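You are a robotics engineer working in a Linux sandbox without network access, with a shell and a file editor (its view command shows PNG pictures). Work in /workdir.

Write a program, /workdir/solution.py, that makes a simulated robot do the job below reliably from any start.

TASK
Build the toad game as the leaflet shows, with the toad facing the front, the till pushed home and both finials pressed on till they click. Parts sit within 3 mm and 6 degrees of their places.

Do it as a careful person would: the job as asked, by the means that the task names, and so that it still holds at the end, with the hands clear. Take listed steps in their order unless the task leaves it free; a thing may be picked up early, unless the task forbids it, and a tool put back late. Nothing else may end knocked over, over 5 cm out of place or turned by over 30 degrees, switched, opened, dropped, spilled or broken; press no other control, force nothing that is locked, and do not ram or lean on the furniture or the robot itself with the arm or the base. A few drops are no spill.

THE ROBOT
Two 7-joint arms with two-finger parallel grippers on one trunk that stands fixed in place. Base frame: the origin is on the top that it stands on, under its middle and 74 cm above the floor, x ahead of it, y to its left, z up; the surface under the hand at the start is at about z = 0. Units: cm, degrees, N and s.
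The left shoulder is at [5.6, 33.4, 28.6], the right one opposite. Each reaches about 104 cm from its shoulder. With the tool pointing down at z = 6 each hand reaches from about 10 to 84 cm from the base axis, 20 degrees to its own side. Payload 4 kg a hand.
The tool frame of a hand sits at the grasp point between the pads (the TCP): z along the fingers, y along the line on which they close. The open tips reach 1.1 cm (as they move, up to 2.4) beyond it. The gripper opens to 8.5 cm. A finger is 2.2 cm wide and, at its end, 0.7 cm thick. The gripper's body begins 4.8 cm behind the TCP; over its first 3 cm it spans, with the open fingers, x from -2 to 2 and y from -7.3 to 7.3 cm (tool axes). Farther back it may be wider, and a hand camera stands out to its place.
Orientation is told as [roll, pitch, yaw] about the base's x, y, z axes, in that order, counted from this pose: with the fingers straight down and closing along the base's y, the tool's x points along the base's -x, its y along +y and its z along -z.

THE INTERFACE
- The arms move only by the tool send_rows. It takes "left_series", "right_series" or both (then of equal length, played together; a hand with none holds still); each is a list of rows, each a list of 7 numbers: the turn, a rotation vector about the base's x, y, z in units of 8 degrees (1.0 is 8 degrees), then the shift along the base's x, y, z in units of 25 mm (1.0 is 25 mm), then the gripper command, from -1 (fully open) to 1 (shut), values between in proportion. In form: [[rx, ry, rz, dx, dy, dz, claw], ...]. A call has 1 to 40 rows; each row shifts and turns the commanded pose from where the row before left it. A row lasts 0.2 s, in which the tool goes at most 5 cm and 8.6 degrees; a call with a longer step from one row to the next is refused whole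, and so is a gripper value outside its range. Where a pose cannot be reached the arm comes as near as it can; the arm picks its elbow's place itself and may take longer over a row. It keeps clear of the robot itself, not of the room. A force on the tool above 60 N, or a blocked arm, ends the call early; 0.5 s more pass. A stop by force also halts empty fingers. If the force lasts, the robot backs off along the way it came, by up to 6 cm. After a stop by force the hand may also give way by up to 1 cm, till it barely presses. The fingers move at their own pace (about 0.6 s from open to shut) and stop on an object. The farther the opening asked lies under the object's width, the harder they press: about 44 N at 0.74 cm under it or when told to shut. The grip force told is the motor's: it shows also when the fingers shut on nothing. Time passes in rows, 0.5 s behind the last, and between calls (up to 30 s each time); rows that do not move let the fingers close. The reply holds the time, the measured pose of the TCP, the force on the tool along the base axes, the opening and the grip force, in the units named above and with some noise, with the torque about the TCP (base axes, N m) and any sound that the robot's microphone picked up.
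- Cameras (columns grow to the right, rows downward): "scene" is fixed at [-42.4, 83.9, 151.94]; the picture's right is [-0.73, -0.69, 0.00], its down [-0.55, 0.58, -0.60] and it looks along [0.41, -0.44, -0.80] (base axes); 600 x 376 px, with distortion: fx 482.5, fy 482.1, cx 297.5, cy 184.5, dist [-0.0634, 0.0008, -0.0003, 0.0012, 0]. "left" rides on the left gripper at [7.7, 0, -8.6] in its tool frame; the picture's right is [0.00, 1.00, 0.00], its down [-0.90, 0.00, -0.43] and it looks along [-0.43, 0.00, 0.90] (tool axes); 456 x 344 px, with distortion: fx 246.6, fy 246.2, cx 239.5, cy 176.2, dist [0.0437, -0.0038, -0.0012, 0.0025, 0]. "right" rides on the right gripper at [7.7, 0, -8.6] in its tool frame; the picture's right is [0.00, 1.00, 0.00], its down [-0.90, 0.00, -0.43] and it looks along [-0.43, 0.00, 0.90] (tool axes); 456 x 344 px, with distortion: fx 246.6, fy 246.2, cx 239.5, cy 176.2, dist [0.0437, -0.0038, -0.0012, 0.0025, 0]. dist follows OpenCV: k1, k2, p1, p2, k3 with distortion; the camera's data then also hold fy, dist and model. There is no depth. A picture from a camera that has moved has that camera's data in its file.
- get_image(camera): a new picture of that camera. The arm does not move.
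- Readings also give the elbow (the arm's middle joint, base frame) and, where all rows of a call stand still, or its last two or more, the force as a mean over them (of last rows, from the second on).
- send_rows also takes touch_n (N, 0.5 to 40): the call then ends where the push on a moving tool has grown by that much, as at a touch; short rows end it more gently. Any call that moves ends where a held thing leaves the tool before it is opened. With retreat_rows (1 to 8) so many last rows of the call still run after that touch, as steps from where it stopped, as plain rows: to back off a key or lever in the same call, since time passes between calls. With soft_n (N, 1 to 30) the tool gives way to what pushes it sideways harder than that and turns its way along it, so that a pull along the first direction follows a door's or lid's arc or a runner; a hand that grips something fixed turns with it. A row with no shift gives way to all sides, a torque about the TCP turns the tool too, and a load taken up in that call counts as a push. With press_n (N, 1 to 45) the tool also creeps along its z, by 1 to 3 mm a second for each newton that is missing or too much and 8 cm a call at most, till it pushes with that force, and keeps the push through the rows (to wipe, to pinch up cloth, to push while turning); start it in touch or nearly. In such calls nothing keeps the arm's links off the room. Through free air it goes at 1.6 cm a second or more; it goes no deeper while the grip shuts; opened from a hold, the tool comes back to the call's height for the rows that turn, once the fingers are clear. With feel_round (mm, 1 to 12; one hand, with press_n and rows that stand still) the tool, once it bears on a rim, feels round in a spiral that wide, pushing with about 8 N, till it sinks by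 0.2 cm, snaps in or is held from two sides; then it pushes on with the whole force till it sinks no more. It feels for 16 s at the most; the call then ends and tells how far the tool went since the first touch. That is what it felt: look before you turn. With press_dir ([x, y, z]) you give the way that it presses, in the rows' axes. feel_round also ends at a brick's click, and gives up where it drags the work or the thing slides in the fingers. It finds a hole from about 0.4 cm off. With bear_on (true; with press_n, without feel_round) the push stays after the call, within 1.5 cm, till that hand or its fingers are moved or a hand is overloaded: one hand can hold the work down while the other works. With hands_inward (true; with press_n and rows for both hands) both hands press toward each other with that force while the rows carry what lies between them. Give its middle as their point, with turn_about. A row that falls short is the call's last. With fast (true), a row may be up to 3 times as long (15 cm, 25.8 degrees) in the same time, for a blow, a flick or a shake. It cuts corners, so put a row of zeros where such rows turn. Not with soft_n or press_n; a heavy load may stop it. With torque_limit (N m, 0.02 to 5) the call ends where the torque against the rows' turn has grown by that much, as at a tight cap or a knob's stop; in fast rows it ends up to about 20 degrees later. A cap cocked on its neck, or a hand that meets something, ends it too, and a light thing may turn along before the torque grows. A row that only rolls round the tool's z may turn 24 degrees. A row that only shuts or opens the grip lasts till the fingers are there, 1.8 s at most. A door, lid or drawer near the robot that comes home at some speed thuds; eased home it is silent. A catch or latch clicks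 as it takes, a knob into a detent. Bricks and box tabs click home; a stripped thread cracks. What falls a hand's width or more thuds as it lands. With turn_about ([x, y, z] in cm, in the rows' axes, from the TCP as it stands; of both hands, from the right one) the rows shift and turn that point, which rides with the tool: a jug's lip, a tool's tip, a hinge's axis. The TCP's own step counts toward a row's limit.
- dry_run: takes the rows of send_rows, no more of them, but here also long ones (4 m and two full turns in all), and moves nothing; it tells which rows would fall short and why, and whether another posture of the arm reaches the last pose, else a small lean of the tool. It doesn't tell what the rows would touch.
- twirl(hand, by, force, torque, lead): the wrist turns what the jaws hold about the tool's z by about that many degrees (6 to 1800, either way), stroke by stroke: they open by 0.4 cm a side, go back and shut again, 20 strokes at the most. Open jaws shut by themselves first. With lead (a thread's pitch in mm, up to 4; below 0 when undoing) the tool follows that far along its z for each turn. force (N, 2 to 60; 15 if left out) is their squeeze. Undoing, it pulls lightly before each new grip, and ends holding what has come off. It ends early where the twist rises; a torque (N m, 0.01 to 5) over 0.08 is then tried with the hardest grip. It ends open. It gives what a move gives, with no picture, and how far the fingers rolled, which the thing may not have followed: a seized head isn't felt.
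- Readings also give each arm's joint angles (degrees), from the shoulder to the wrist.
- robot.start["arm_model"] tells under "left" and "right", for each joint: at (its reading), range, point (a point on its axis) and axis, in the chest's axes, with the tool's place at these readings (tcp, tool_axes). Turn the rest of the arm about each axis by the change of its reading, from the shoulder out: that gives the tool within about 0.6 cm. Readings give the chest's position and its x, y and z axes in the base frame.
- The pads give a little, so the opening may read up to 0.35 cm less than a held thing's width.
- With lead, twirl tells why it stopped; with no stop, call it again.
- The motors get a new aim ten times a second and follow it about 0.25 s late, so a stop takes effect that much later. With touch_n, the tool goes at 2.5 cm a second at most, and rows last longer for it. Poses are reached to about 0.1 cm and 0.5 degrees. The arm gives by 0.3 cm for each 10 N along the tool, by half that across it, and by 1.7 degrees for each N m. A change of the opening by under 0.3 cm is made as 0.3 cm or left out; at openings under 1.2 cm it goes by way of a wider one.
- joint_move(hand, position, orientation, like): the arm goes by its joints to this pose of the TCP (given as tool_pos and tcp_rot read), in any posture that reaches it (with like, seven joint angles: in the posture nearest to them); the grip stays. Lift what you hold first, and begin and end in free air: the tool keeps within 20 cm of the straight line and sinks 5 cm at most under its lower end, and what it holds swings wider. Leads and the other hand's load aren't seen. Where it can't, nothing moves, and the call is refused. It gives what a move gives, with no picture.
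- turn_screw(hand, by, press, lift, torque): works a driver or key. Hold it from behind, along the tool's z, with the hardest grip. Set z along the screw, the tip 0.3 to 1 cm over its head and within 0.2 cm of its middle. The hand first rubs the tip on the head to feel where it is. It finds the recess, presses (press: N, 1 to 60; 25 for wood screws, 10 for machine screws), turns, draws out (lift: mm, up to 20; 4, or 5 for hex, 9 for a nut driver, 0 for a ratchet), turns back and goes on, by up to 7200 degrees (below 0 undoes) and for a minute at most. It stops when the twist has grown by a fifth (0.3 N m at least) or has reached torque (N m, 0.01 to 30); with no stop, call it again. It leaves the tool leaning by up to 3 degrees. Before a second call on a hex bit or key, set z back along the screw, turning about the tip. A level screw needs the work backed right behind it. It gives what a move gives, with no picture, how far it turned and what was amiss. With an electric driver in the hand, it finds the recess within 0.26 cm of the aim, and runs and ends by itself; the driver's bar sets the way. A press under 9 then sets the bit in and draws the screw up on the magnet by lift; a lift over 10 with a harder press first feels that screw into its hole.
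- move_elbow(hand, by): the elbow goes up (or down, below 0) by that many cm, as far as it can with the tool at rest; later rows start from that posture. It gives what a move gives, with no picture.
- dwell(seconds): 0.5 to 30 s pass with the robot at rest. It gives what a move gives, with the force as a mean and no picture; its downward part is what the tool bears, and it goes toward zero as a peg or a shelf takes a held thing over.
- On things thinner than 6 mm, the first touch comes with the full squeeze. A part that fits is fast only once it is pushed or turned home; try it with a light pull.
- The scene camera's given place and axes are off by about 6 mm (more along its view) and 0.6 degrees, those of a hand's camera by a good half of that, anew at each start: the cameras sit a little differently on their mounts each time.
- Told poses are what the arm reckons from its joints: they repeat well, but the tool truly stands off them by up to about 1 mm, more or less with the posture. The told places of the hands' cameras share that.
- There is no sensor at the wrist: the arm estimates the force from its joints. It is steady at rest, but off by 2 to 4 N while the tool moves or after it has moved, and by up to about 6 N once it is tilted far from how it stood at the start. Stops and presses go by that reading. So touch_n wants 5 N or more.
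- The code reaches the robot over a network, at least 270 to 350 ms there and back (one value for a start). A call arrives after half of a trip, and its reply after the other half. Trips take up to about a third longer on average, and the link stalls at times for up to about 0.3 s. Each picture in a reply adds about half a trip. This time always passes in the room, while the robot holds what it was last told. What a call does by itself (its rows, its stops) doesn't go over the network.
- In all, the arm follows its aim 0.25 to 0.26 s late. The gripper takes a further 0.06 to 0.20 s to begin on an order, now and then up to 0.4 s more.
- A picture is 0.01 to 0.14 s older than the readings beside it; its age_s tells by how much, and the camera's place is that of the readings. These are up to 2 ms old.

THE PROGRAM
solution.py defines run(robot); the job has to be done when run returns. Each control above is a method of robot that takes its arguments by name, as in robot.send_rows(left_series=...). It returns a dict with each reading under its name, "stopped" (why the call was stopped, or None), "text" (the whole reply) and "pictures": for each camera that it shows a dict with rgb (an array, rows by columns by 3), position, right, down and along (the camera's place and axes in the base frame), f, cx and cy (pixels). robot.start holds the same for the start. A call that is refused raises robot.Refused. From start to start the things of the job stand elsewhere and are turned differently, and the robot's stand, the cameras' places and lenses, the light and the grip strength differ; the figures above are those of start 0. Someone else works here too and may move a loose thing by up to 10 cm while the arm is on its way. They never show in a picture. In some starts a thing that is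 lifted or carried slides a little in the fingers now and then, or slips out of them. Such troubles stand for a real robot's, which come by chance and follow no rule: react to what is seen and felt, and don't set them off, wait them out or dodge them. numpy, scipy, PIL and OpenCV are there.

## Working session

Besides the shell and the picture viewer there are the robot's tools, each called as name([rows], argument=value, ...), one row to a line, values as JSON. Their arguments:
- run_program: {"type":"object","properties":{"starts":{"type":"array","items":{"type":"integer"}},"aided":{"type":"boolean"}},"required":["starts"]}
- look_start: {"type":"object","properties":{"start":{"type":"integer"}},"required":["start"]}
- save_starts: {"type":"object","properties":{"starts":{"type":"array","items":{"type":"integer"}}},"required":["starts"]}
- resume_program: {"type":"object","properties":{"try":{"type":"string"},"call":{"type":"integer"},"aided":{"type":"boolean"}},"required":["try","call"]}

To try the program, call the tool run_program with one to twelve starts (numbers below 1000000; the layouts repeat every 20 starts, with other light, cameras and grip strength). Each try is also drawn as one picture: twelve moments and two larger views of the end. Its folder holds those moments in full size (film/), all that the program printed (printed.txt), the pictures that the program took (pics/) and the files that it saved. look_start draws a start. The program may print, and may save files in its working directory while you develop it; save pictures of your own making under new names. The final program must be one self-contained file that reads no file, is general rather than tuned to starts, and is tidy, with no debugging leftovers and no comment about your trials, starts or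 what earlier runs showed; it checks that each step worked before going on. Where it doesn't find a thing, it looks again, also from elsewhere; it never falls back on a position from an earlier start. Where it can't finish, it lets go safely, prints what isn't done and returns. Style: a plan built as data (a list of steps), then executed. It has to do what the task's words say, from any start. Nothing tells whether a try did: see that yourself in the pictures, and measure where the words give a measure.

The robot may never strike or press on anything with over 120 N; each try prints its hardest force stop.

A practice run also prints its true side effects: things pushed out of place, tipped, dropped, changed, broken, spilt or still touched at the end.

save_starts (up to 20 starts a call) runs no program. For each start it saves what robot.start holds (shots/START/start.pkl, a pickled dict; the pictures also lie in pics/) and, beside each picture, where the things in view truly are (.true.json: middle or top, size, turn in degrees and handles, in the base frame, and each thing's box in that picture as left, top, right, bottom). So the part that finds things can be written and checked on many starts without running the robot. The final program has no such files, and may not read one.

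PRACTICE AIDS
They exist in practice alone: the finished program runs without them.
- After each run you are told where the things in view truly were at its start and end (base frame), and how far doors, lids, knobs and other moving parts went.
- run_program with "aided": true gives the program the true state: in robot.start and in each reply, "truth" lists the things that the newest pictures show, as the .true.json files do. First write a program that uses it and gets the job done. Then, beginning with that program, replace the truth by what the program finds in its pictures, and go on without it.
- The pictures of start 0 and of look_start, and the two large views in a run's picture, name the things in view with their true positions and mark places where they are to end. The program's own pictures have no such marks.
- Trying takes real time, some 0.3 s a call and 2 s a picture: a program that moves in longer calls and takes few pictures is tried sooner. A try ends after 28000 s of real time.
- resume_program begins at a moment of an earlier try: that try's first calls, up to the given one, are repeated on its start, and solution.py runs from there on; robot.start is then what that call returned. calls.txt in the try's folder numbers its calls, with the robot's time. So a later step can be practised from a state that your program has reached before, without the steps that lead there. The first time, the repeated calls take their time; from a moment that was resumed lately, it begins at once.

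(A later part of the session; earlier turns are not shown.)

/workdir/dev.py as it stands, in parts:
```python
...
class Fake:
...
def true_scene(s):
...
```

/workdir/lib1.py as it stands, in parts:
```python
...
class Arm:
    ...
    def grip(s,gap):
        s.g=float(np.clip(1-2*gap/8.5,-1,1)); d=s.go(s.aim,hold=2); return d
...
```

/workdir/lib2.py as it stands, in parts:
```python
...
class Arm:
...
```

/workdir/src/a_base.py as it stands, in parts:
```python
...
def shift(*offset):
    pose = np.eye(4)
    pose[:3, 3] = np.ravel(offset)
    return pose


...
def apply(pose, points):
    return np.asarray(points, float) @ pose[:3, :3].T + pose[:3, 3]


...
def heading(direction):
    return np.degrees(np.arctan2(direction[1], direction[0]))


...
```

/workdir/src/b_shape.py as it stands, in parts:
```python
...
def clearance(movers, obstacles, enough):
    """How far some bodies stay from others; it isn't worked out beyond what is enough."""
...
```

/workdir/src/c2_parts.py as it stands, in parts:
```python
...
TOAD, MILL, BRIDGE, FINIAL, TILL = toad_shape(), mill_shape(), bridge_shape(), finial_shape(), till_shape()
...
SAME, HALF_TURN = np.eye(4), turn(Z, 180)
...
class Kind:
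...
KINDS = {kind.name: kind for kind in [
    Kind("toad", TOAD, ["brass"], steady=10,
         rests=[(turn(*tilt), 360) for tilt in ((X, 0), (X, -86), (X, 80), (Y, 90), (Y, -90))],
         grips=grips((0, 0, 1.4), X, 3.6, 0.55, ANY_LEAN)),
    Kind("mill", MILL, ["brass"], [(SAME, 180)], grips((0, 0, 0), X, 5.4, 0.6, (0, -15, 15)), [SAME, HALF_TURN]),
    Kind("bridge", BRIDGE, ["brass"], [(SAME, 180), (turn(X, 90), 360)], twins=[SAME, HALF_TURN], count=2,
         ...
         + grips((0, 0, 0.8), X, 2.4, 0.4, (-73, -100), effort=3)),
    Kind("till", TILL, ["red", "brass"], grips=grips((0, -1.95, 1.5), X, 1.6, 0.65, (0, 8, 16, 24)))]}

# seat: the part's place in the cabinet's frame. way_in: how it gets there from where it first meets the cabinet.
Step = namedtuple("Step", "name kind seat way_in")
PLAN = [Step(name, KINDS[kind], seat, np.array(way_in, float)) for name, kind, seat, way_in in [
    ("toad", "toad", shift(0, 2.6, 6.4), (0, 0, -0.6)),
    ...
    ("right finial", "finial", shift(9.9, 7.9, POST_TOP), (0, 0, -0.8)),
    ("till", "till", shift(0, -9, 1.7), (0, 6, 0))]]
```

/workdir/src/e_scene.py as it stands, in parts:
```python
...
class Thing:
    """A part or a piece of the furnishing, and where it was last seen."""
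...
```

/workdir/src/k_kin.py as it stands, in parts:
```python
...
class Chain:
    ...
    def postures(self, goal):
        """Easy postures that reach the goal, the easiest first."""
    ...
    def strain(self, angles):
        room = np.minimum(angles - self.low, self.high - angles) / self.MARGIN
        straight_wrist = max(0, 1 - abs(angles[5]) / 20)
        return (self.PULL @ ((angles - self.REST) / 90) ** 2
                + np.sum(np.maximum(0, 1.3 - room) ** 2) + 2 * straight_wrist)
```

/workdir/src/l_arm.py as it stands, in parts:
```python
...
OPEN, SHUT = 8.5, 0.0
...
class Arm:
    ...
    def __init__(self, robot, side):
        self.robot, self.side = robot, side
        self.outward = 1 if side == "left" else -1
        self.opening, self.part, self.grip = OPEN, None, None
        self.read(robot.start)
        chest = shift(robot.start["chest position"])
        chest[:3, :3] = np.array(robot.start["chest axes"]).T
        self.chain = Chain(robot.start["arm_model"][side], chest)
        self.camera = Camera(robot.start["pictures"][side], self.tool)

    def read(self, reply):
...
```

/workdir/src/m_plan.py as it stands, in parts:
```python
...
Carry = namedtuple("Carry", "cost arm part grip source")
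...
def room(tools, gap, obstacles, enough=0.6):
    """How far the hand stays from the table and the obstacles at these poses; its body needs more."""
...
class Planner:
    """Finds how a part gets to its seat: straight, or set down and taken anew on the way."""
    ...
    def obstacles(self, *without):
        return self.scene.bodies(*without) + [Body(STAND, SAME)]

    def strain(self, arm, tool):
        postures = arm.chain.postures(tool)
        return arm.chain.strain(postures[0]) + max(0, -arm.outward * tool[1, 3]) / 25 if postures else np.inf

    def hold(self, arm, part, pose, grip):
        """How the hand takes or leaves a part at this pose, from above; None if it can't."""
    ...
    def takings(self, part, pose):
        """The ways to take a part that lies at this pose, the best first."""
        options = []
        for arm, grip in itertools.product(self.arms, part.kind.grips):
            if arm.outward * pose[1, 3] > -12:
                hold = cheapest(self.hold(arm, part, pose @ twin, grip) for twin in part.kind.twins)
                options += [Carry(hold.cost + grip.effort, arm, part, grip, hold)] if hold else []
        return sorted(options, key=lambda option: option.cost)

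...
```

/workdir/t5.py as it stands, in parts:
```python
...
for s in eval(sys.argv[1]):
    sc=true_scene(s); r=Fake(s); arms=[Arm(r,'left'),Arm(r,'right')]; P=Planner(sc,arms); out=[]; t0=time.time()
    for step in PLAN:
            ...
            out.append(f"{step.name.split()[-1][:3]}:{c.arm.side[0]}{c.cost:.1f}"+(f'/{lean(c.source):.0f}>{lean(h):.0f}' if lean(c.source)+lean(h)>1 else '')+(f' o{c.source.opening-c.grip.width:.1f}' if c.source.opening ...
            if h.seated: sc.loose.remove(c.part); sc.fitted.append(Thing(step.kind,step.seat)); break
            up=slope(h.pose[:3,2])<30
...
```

```bash
cd /workdir; cat > t6.py <<'E'
from dev import *
for s in eval(sys.argv[1]):
    sc=true_scene(s); r=Fake(s); arms=[Arm(r,'left'),Arm(r,'right')]; P=Planner(sc,arms)
    till=[p for p in sc.loose if p.kind.name=='till'][0]; sc.loose=[till]; sc.fitted=[Thing(st.kind,st.seat) for st in PLAN[:-1]]; step=PLAN[-1]
    C=sc.cabinet; outside=C@shift(0,-6.6,0)@step.seat
    names=[n for n in sc.furnishing if n!='cabinet']
    cl={n:round(float(clearance([Body(TILL,outside)],[Body(*sc.furnishing[n])],3)),1) for n in names}; cl['stand']=round(float(clearance([Body(TILL,outside)],[Body(STAND,SAME)],3)),1)
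    print(s,'cab',C[:2,3],round(heading(-C[:3,1])),'knob out',apply(outside,(0,-2.6,0))[:2].round(1),{k:v for k,v in cl.items() if v<3},'pick knob',apply(till.pose,(0,-2,0))[:2].round(1),round(heading(-till.pose[:3,1])))
    for T,nm in ((till.pose,'pick'),(outside,'out'),(C@step.seat,'seat')):
        print('    ',nm,' '.join(f"{room([T@g.tool],2.2,P.obstacles(till)):.2f}/{min(P.strain(a,T@g.tool) for a in arms[1:]):.1f}" for g in till.kind.grips))
E
python t6.py "range(20)"
```

```text
0 cab [30.1 14. ] 85 knob out [31.7 32.1] {'rack': 0.4} pick knob [26.5 -7.7] 89
     pick 0.60/0.2 0.60/0.0 0.60/0.2 0.60/0.0 0.59/0.2 0.49/0.0 0.48/0.2 -0.73/0.0
     out 0.37/1.6 0.37/1.3 0.22/inf 0.22/inf 0.09/inf 0.09/inf 0.21/inf 0.21/inf
     seat -0.35/1.3 -0.35/1.0 0.10/1.3 0.10/1.1 0.58/1.4 0.58/1.1 0.60/inf 0.60/inf
1 cab [37.2 11.1] -86 knob out [38.5 -7.1] {'board': 1.7} pick knob [ 25.3 -17.8] -176
     pick 0.60/0.9 0.60/0.9 0.60/inf 0.60/inf 0.59/inf 0.59/inf 0.48/inf 0.48/inf
     out 0.60/0.0 0.60/0.0 0.60/0.0 0.60/0.0 0.60/0.2 0.60/0.2 0.60/0.7 0.60/0.7
     seat -0.35/0.0 -0.35/0.0 0.10/0.0 0.10/0.0 0.58/0.0 0.58/0.0 0.60/0.8 0.60/0.8
2 cab [24.7 15.4] 96 knob out [22.8 33.5] {'rack': 0.4} pick knob [ 19. -12.] 178
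     pick 0.60/0.8 0.60/0.8 0.60/inf 0.60/inf 0.59/inf 0.59/inf 0.48/inf 0.48/inf
     out 0.37/1.6 0.37/1.4 0.22/1.6 0.22/1.4 0.09/inf 0.09/inf 0.16/inf 0.16/inf
     seat -0.35/1.3 -0.35/1.1 0.10/1.3 0.10/1.1 0.58/1.4 0.58/1.1 0.60/inf 0.60/inf
3 cab [37.   8.6] -105 knob out [32.3 -9. ] {'board': 0.9} pick knob [ 29.5 -14.8] 12
     pick 0.60/0.0 0.60/0.0 0.60/0.0 0.60/0.0 0.59/0.0 0.59/0.0 0.48/0.0 0.48/0.0
     out 0.60/0.0 0.60/0.2 0.60/0.4 0.60/0.2 0.60/1.8 0.60/1.6 0.60/1.3 0.60/0.7
     seat -0.35/0.0 -0.35/0.2 0.10/0.0 0.10/0.2 0.58/1.2 0.58/0.8 0.60/1.5 0.60/1.3
4 cab [29.3  4.8] 83 knob out [31.5 22.9] {'rack': 0.4} pick knob [ 25.3 -21.9] -179
     pick 0.60/inf 0.60/inf 0.60/inf 0.60/inf 0.59/inf 0.59/inf 0.48/inf 0.48/inf
     out 0.37/1.2 0.37/0.9 0.27/1.2 0.27/0.9 0.18/1.3 0.18/1.0 0.05/2.3 0.05/1.9
     seat -0.35/0.9 -0.35/0.7 0.10/0.9 0.10/0.7 0.58/1.0 0.58/0.7 0.60/1.0 0.60/0.7
5 cab [30.9  6.6] 104 knob out [26.5 24.3] {'rack': 1.8} pick knob [ 19.3 -17. ] -180
     pick 0.60/inf 0.60/inf 0.60/inf 0.60/inf 0.59/inf 0.59/inf 0.48/inf 0.48/inf
     out 0.60/1.1 0.60/1.0 0.60/1.1 0.60/1.0 0.60/1.1 0.60/1.0 0.60/1.1 0.60/1.1
     seat -0.35/0.8 -0.35/0.7 0.10/0.8 0.10/0.7 0.58/0.9 0.58/0.8 0.60/0.9 0.60/0.8
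6 cab [32.1  9. ] 88 knob out [32.7 27.2] {'rack': -0.2} pick knob [ 25.4 -21.7] 175
     pick 0.60/inf 0.60/inf 0.60/inf 0.60/inf 0.59/inf 0.59/inf 0.48/inf 0.48/inf
     out 0.40/1.3 0.40/1.1 0.50/1.3 0.50/1.1 0.52/inf 0.52/inf 0.60/inf 0.60/inf
     seat -0.35/1.0 -0.35/0.8 0.10/1.0 0.10/0.8 0.58/1.1 0.58/0.9 0.60/1.1 0.60/0.9
7 cab [33.1  4.6] 117 knob out [24.8 20.8] {'rack': 0.9} pick knob [ 24.3 -22. ] -180
     pick 0.60/inf 0.60/inf 0.60/inf 0.60/inf 0.59/inf 0.59/inf 0.48/inf 0.48/inf
     out 0.60/0.8 0.60/0.8 0.60/0.9 0.60/0.9 0.60/0.9 0.60/0.9 0.60/0.9 0.60/0.9
     seat -0.35/0.6 -0.35/0.6 0.10/0.6 0.10/0.6 0.58/0.6 0.58/0.6 0.60/0.7 0.60/0.7
8 cab [31.3  6.6] 177 knob out [13.1  7.6] {} pick knob [ 23.5 -22.6] 179
     pick 0.60/inf 0.60/inf 0.60/inf 0.60/inf 0.59/inf 0.59/inf 0.39/inf 0.37/inf
     out 0.60/0.3 0.60/0.3 0.60/0.3 0.60/0.3 0.60/0.4 0.60/0.4 0.60/0.4 0.60/0.4
     seat -0.35/0.3 -0.35/0.3 0.10/0.3 0.10/0.3 0.58/0.3 0.58/0.3 0.60/0.4 0.60/0.4
9 cab [31.9  0.4] -85 knob out [ 33.5 -17.7] {'board': 0.9} pick knob [ 19.3 -22. ] -180
     pick 0.60/inf 0.60/inf 0.60/inf 0.60/inf 0.59/inf 0.27/inf 0.19/inf 0.18/inf
     out 0.60/0.0 0.60/0.0 0.60/0.4 0.60/0.4 0.60/0.8 0.60/0.8 0.60/1.0 0.60/1.0
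     seat -0.35/0.0 -0.35/0.0 0.10/0.2 0.10/0.2 0.58/0.9 0.58/0.9 0.60/1.4 0.60/1.4
10 cab [31.1 -0.6] 84 knob out [33.  17.5] {'rack': 0.9} pick knob [ 24.5 -30.1] -172
     pick 0.60/inf 0.60/inf 0.60/inf 0.60/inf -1.14/inf -1.14/inf -4.69/inf -4.69/inf
     out 0.37/0.9 0.39/0.7 0.40/0.9 0.38/0.7 0.39/1.0 0.37/0.7 0.37/1.0 0.39/0.8
     seat -0.35/0.6 -0.35/0.4 0.10/0.7 0.10/0.5 0.58/0.7 0.58/0.5 0.60/0.7 0.60/0.5
11 cab [36.6 -0.8] 6 knob out [54.7  1.1] {'leaflet': 0.5} pick knob [ 25.5 -26.5] 179
     pick 0.60/inf 0.60/inf 0.60/inf 0.60/inf 0.59/inf 0.59/inf -1.96/inf -2.00/inf
     out 0.60/0.1 0.60/0.1 0.60/0.1 0.60/0.1 0.41/0.1 0.41/0.1 -0.01/0.1 -0.01/0.1
     seat -0.35/0.0 -0.35/0.0 0.10/0.0 0.10/0.0 0.58/0.0 0.58/0.0 0.60/0.0 0.60/0.0
12 cab [21.8 -0.2] 178 knob out [3.6 0.4] {'stand': -0.9} pick knob [ 19.5 -26.1] 174
     pick 0.60/inf -0.10/inf 0.60/inf -1.82/inf -1.67/inf -2.47/inf -2.49/inf -2.49/inf
     out -2.26/0.1 -2.50/0.1 -2.54/0.1 -2.69/0.1 -2.72/0.1 -2.72/0.1 -3.07/0.2 -3.07/0.1
     seat -0.35/0.0 -1.10/0.0 0.10/0.1 -2.59/0.1 -2.79/0.1 -2.64/0.1 -2.47/0.2 -2.73/0.1
13 cab [34.5  4.2] -57 knob out [ 44.4 -11.1] {'board': 0.9} pick knob [ 24.6 -23.9] -152
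     pick 0.60/inf 0.60/inf 0.60/inf 0.60/inf 0.27/inf 0.27/inf -3.37/inf -3.37/inf
     out 0.60/0.0 0.60/0.0 0.60/0.0 0.60/0.0 0.60/0.0 0.60/0.0 0.60/0.0 0.60/0.0
     seat -0.35/0.0 -0.35/0.0 0.10/0.0 0.10/0.0 0.58/0.0 0.58/0.0 0.60/0.0 0.60/0.0
14 cab [30.7 -1. ] 103 knob out [26.6 16.7] {} pick knob [ 20.3 -27.4] -178
     pick 0.60/inf -0.16/inf 0.30/inf -1.95/inf -2.85/inf -4.18/inf -4.99/inf -5.64/inf
     out 0.60/0.8 0.60/0.7 0.60/0.8 0.60/0.7 0.60/0.8 0.60/0.7 0.60/0.9 0.60/0.7
     seat -0.35/0.5 -0.35/0.4 0.10/0.5 0.10/0.4 0.58/0.6 0.58/0.4 0.60/0.6 0.60/0.5
15 cab [32.2  4.3] -111 knob out [ 25.7 -12.7] {'board': 0.9} pick knob [ 27.5 -27.9] -80
     pick 0.60/inf 0.60/inf 0.60/inf 0.60/inf 0.59/inf 0.59/inf 0.48/1.1 0.48/1.1
     out 0.60/0.0 0.60/0.1 0.60/1.8 0.60/1.8 0.60/inf 0.60/inf 0.60/inf 0.60/inf
     seat -0.35/0.0 -0.35/0.1 0.10/0.6 0.10/0.6 0.58/1.8 0.58/1.8 0.60/inf 0.60/inf
16 cab [28.8  2. ] 90 knob out [28.8 20.2] {'rack': 1.8} pick knob [ 22.5 -23.7] -148
     pick 0.60/inf 0.60/inf 0.60/inf 0.60/inf -1.03/inf -1.03/inf -4.56/inf -4.56/inf
     out 0.60/1.0 0.60/0.8 0.60/1.0 0.60/0.8 0.60/1.1 0.60/0.8 0.60/1.1 0.60/0.9
     seat -0.35/0.7 -0.35/0.5 0.10/0.7 0.10/0.6 0.58/0.8 0.58/0.6 0.60/0.8 0.60/0.6
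17 cab [30.8 -1.7] 175 knob out [12.7 -0.1] {} pick knob [ 24.3 -27. ] -180
     pick 0.60/inf 0.60/inf 0.60/inf 0.60/inf -0.02/inf -0.26/inf -2.91/inf -2.93/inf
     out 0.60/0.0 0.60/0.0 0.60/0.1 -0.42/0.1 -1.19/0.1 -1.90/0.1 -2.50/0.2 -2.74/0.1
     seat -0.35/0.0 -0.35/0.0 0.10/0.0 0.10/0.0 0.58/0.1 0.58/0.1 0.51/0.1 0.43/0.1
18 cab [34.3 14.5] 174 knob out [16.2 16.4] {} pick knob [ 25.4 -12.5] 177
     pick 0.60/0.1 0.60/0.1 0.60/0.3 0.60/0.3 0.59/inf 0.59/inf 0.48/inf 0.48/inf
     out 0.60/0.7 0.60/0.7 0.60/0.7 0.60/0.7 0.60/0.7 0.60/0.7 0.60/0.7 0.60/0.7
     seat -0.35/0.7 -0.35/0.7 0.10/0.7 0.10/0.7 0.58/0.7 0.58/0.7 0.60/0.7 0.60/0.7
19 cab [25.5 -5.5] 154 knob out [9.1 2.5] {} pick knob [ 25.  -31.8] 178
     pick 0.60/inf 0.60/inf 0.60/inf 0.60/inf -0.67/inf -0.67/inf -4.28/inf -4.37/inf
     out 0.60/0.1 -0.85/0.1 0.29/0.1 -1.04/0.1 -0.36/0.2 -0.97/0.1 -0.95/0.3 -1.10/0.2
     seat -0.35/0.0 -0.35/0.0 0.10/0.0 0.10/0.0 0.58/0.1 0.26/0.0 0.32/0.2 -0.99/0.1
```

```bash
cd /workdir; python - <<'E'
p='src/c2_parts.py'; s=open(p).read()
s=s.replace('''    Kind("till", TILL, ["red", "brass"], grips=grips((0, -1.95, 1.5), X, 1.6, 0.65, (0, 8, 16, 24)))]}''','''    Kind("till", TILL, ["red", "brass"],
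         grips=grips((0, -2.3, 1.5), X, 1.6, 0.65, (0, 10)) + grips((0, 3, 2), X, 3.7, 0.5, range(-30, 31, 15), effort=1))]}''')
s=s.replace('''    Kind("mill", MILL, ["brass"], [(SAME, 180)], grips((0, 0, 0), X, 5.4, 0.6, (0, -15, 15)), [SAME, HALF_TURN]),''','''    Kind("mill", MILL, ["brass"], [(SAME, 180)], twins=[SAME, HALF_TURN],
         grips=grips((0, 0, 0), X, 5.4, 0.6, (0, -15, 15)) + grips((0, 0, 0), Y, 2.2, 0.3, effort=2)),''')
s=s.replace('''Step = namedtuple("Step", "name kind seat way_in")
PLAN = [Step(name, KINDS[kind], seat, np.array(way_in, float)) for name, kind, seat, way_in in [''','''Step = namedtuple("Step", "name kind seat way_in")
PLAN = [Step(name, KINDS[kind], seat, np.array(way_in, float)) for name, kind, seat, way_in in [''')
s=s.replace('shift(0, -9, 1.7), (0, 6, 0))','shift(0, -9.5, 1.7), (0, 5.5, 0))')
open(p,'w').write(s)
p='src/m_plan.py'; s=open(p).read()
s=s.replace('''        return arm.chain.strain(postures[0]) + max(0, -arm.outward * tool[1, 3]) / 25 if postures else np.inf''','''        return arm.chain.strain(postures[0]) + max(0, -arm.outward * tool[1, 3]) / 25 if postures else np.inf''')
s=s.replace('''Carry(hold.cost + grip.effort, arm, part, grip, hold)''','''Carry(hold.cost + grip.effort + arm.parked, arm, part, grip, hold)''')
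open(p,'w').write(s)
p='src/l_arm.py'; s=open(p).read()
s=s.replace('''self.opening, self.part, self.grip = OPEN, None, None''','''self.opening, self.part, self.grip, self.parked = OPEN, None, None, False''')
open(p,'w').write(s)
E
sed -i 's/            if h.seated: sc.loose/            for a in arms: a.parked=a is not c.arm\n            if h.seated: sc.loose/; s/P=Planner(sc,arms); out/arms[0].parked=True; P=Planner(sc,arms); out/' t5.py
(python t5.py "range(10)" > tmp/o1.txt 2>&1 &  python t5.py "range(10,20)" > tmp/o2.txt 2>&1; wait); cat tmp/o1.txt tmp/o2.txt; grep -A14 -e "--- 15" /tmp/all.txt
```

```text
Still running in the background as job /tmp/bash_jobs.1000/782e5bf4fe47 (pid 2461).
```

```bash
cd /workdir; cat tmp/o1.txt tmp/o2.txt; kill -- -$(cat /tmp/bash_jobs.1000/782e5bf4fe47/pid); grep -A14 -e "--- 15" /tmp/all.txt
```

```text
0 11s toa:r2.2 | mil:r1.8 | bri:r1.8 | bri:r1.8 | wal:l2.5 | wal:l1.2 | wal:l1.2 | fin:r2.7 o1.0 | fin:r1.3 | til:r3.1
1 7s toa:r1.6 | mil:r1.3 | bri:r1.3 | bri:r1.3 | wal:l2.5 | wal:l1.2 | wal:l1.2 | fin:r3.1 o1.0 | fin:r1.8 | til:r2.5
2 7s toa:r1.6 | mil:r2.4/15>15 o1.0 | bri:r1.9 | bri:r1.8 | wal:l2.5 | wal:l1.8 | wal:l2.5/15>15 | fin:r2.4 | fin:r4.2/36>45 @[ 35. -36.] | fin:r1.4 | til:r4.1
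3 11s toa:r1.5 | mil:r1.2 | bri:r1.3 | bri:r1.2 | wal:l2.5 | wal:l1.2 | wal:l1.2 | fin:r2.8 | fin:r5.4/36>45 @[ 35. -36.] | fin:r1.7 | til:r1.5
4 7s toa:r1.1 | mil:r1.4 | bri:r1.4 | bri:r1.4 | wal:l2.7 | wal:l1.2 | wal:l1.2 | fin:r2.4 o1.0 | fin:r1.0 | til:r2.3/15>15 @[ 29. -47.] | til:r3.7
5 12s toa:r1.2 | mil:r1.5 | bri:r1.5 | bri:r1.4 | wal:l2.6 | wal:l1.9 | wal:l2.1 | fin:r2.6 o1.0 | fin:r1.0 | til:r2.3/15>15 @[ 29. -47.] | til:r3.6
10 9s toa:r1.1 | mil:r1.2 | bri:r1.2 | bri:r1.2 | wal:l2.9 | wal:l1.3 | wal:l1.2 | fin:r2.3 o1.0 | fin:r1.0 | til:r2.3/15>15 @[ 34. -47.] | til:r2.2
11 9s toa:r1.0 | mil:r1.0 | bri:r1.0 | bri:r1.3 | wal:l2.7 | wal:l1.6 | wal:l1.2 | fin:r2.5 o1.0 | fin:r1.4 | til:r2.3/15>15 @[ 34. -47.] | til:r1.9
--- 15 [54.01, 6.18, 32.99] [37.22, -27.0, 34.58] [ -1.65 -16.32 105.46] (344, 456, 3) 246.6 239.5 176.2 [-0.01, 0.01, 28.59]
    toad game cabinet [32.2, 4.3, 7.9] [22.0, 18.0, 15.8] -21.0 0 
    back wall [34.0, 34.5, 5.0] [18.8, 0.8, 8.3] 0.0 0 
    side wall [34.0, 29.0, 4.6] [14.8, 0.8, 7.6] 0.0 0 
    side wall [34.0, 23.5, 4.6] [14.8, 0.8, 7.6] 0.0 0 
    brass toad [36.9, -17.3, 3.5] [3.6, 4.3, 5.4] -90.0 0 
    brass mill [43.3, -17.4, 1.9] [5.4, 2.9, 2.9] -90.0 45 
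    brass bridge [37.4, -24.5, 2.7] [4.2, 1.4, 3.8] 0.0 0 
    brass bridge [37.4, -29.7, 2.7] [4.2, 1.4, 3.8] 0.0 0 
    score till [26.9, -24.3, 2.3] [11.2, 8.6, 3.0] 10.0 0 
    brass finial [43.7, -25.9, 2.4] [2.4, 2.4, 3.2] -90.0 0 
    brass finial [44.8, -32.0, 2.1] [2.4, 2.4, 3.2] -80.0 91 
    brass parts board [35.2, -23.3, 1.0] [20.0, 23.0, 2.0] -90.0 0 
    toad game leaflet [60.1, -27.4, 13.3] [42.0, 19.3, 26.5] -96.0 0 
    wall board rack [34.0, 29.0, 1.1] [17.0, 22.0, 2.2] -90.0 0 
```

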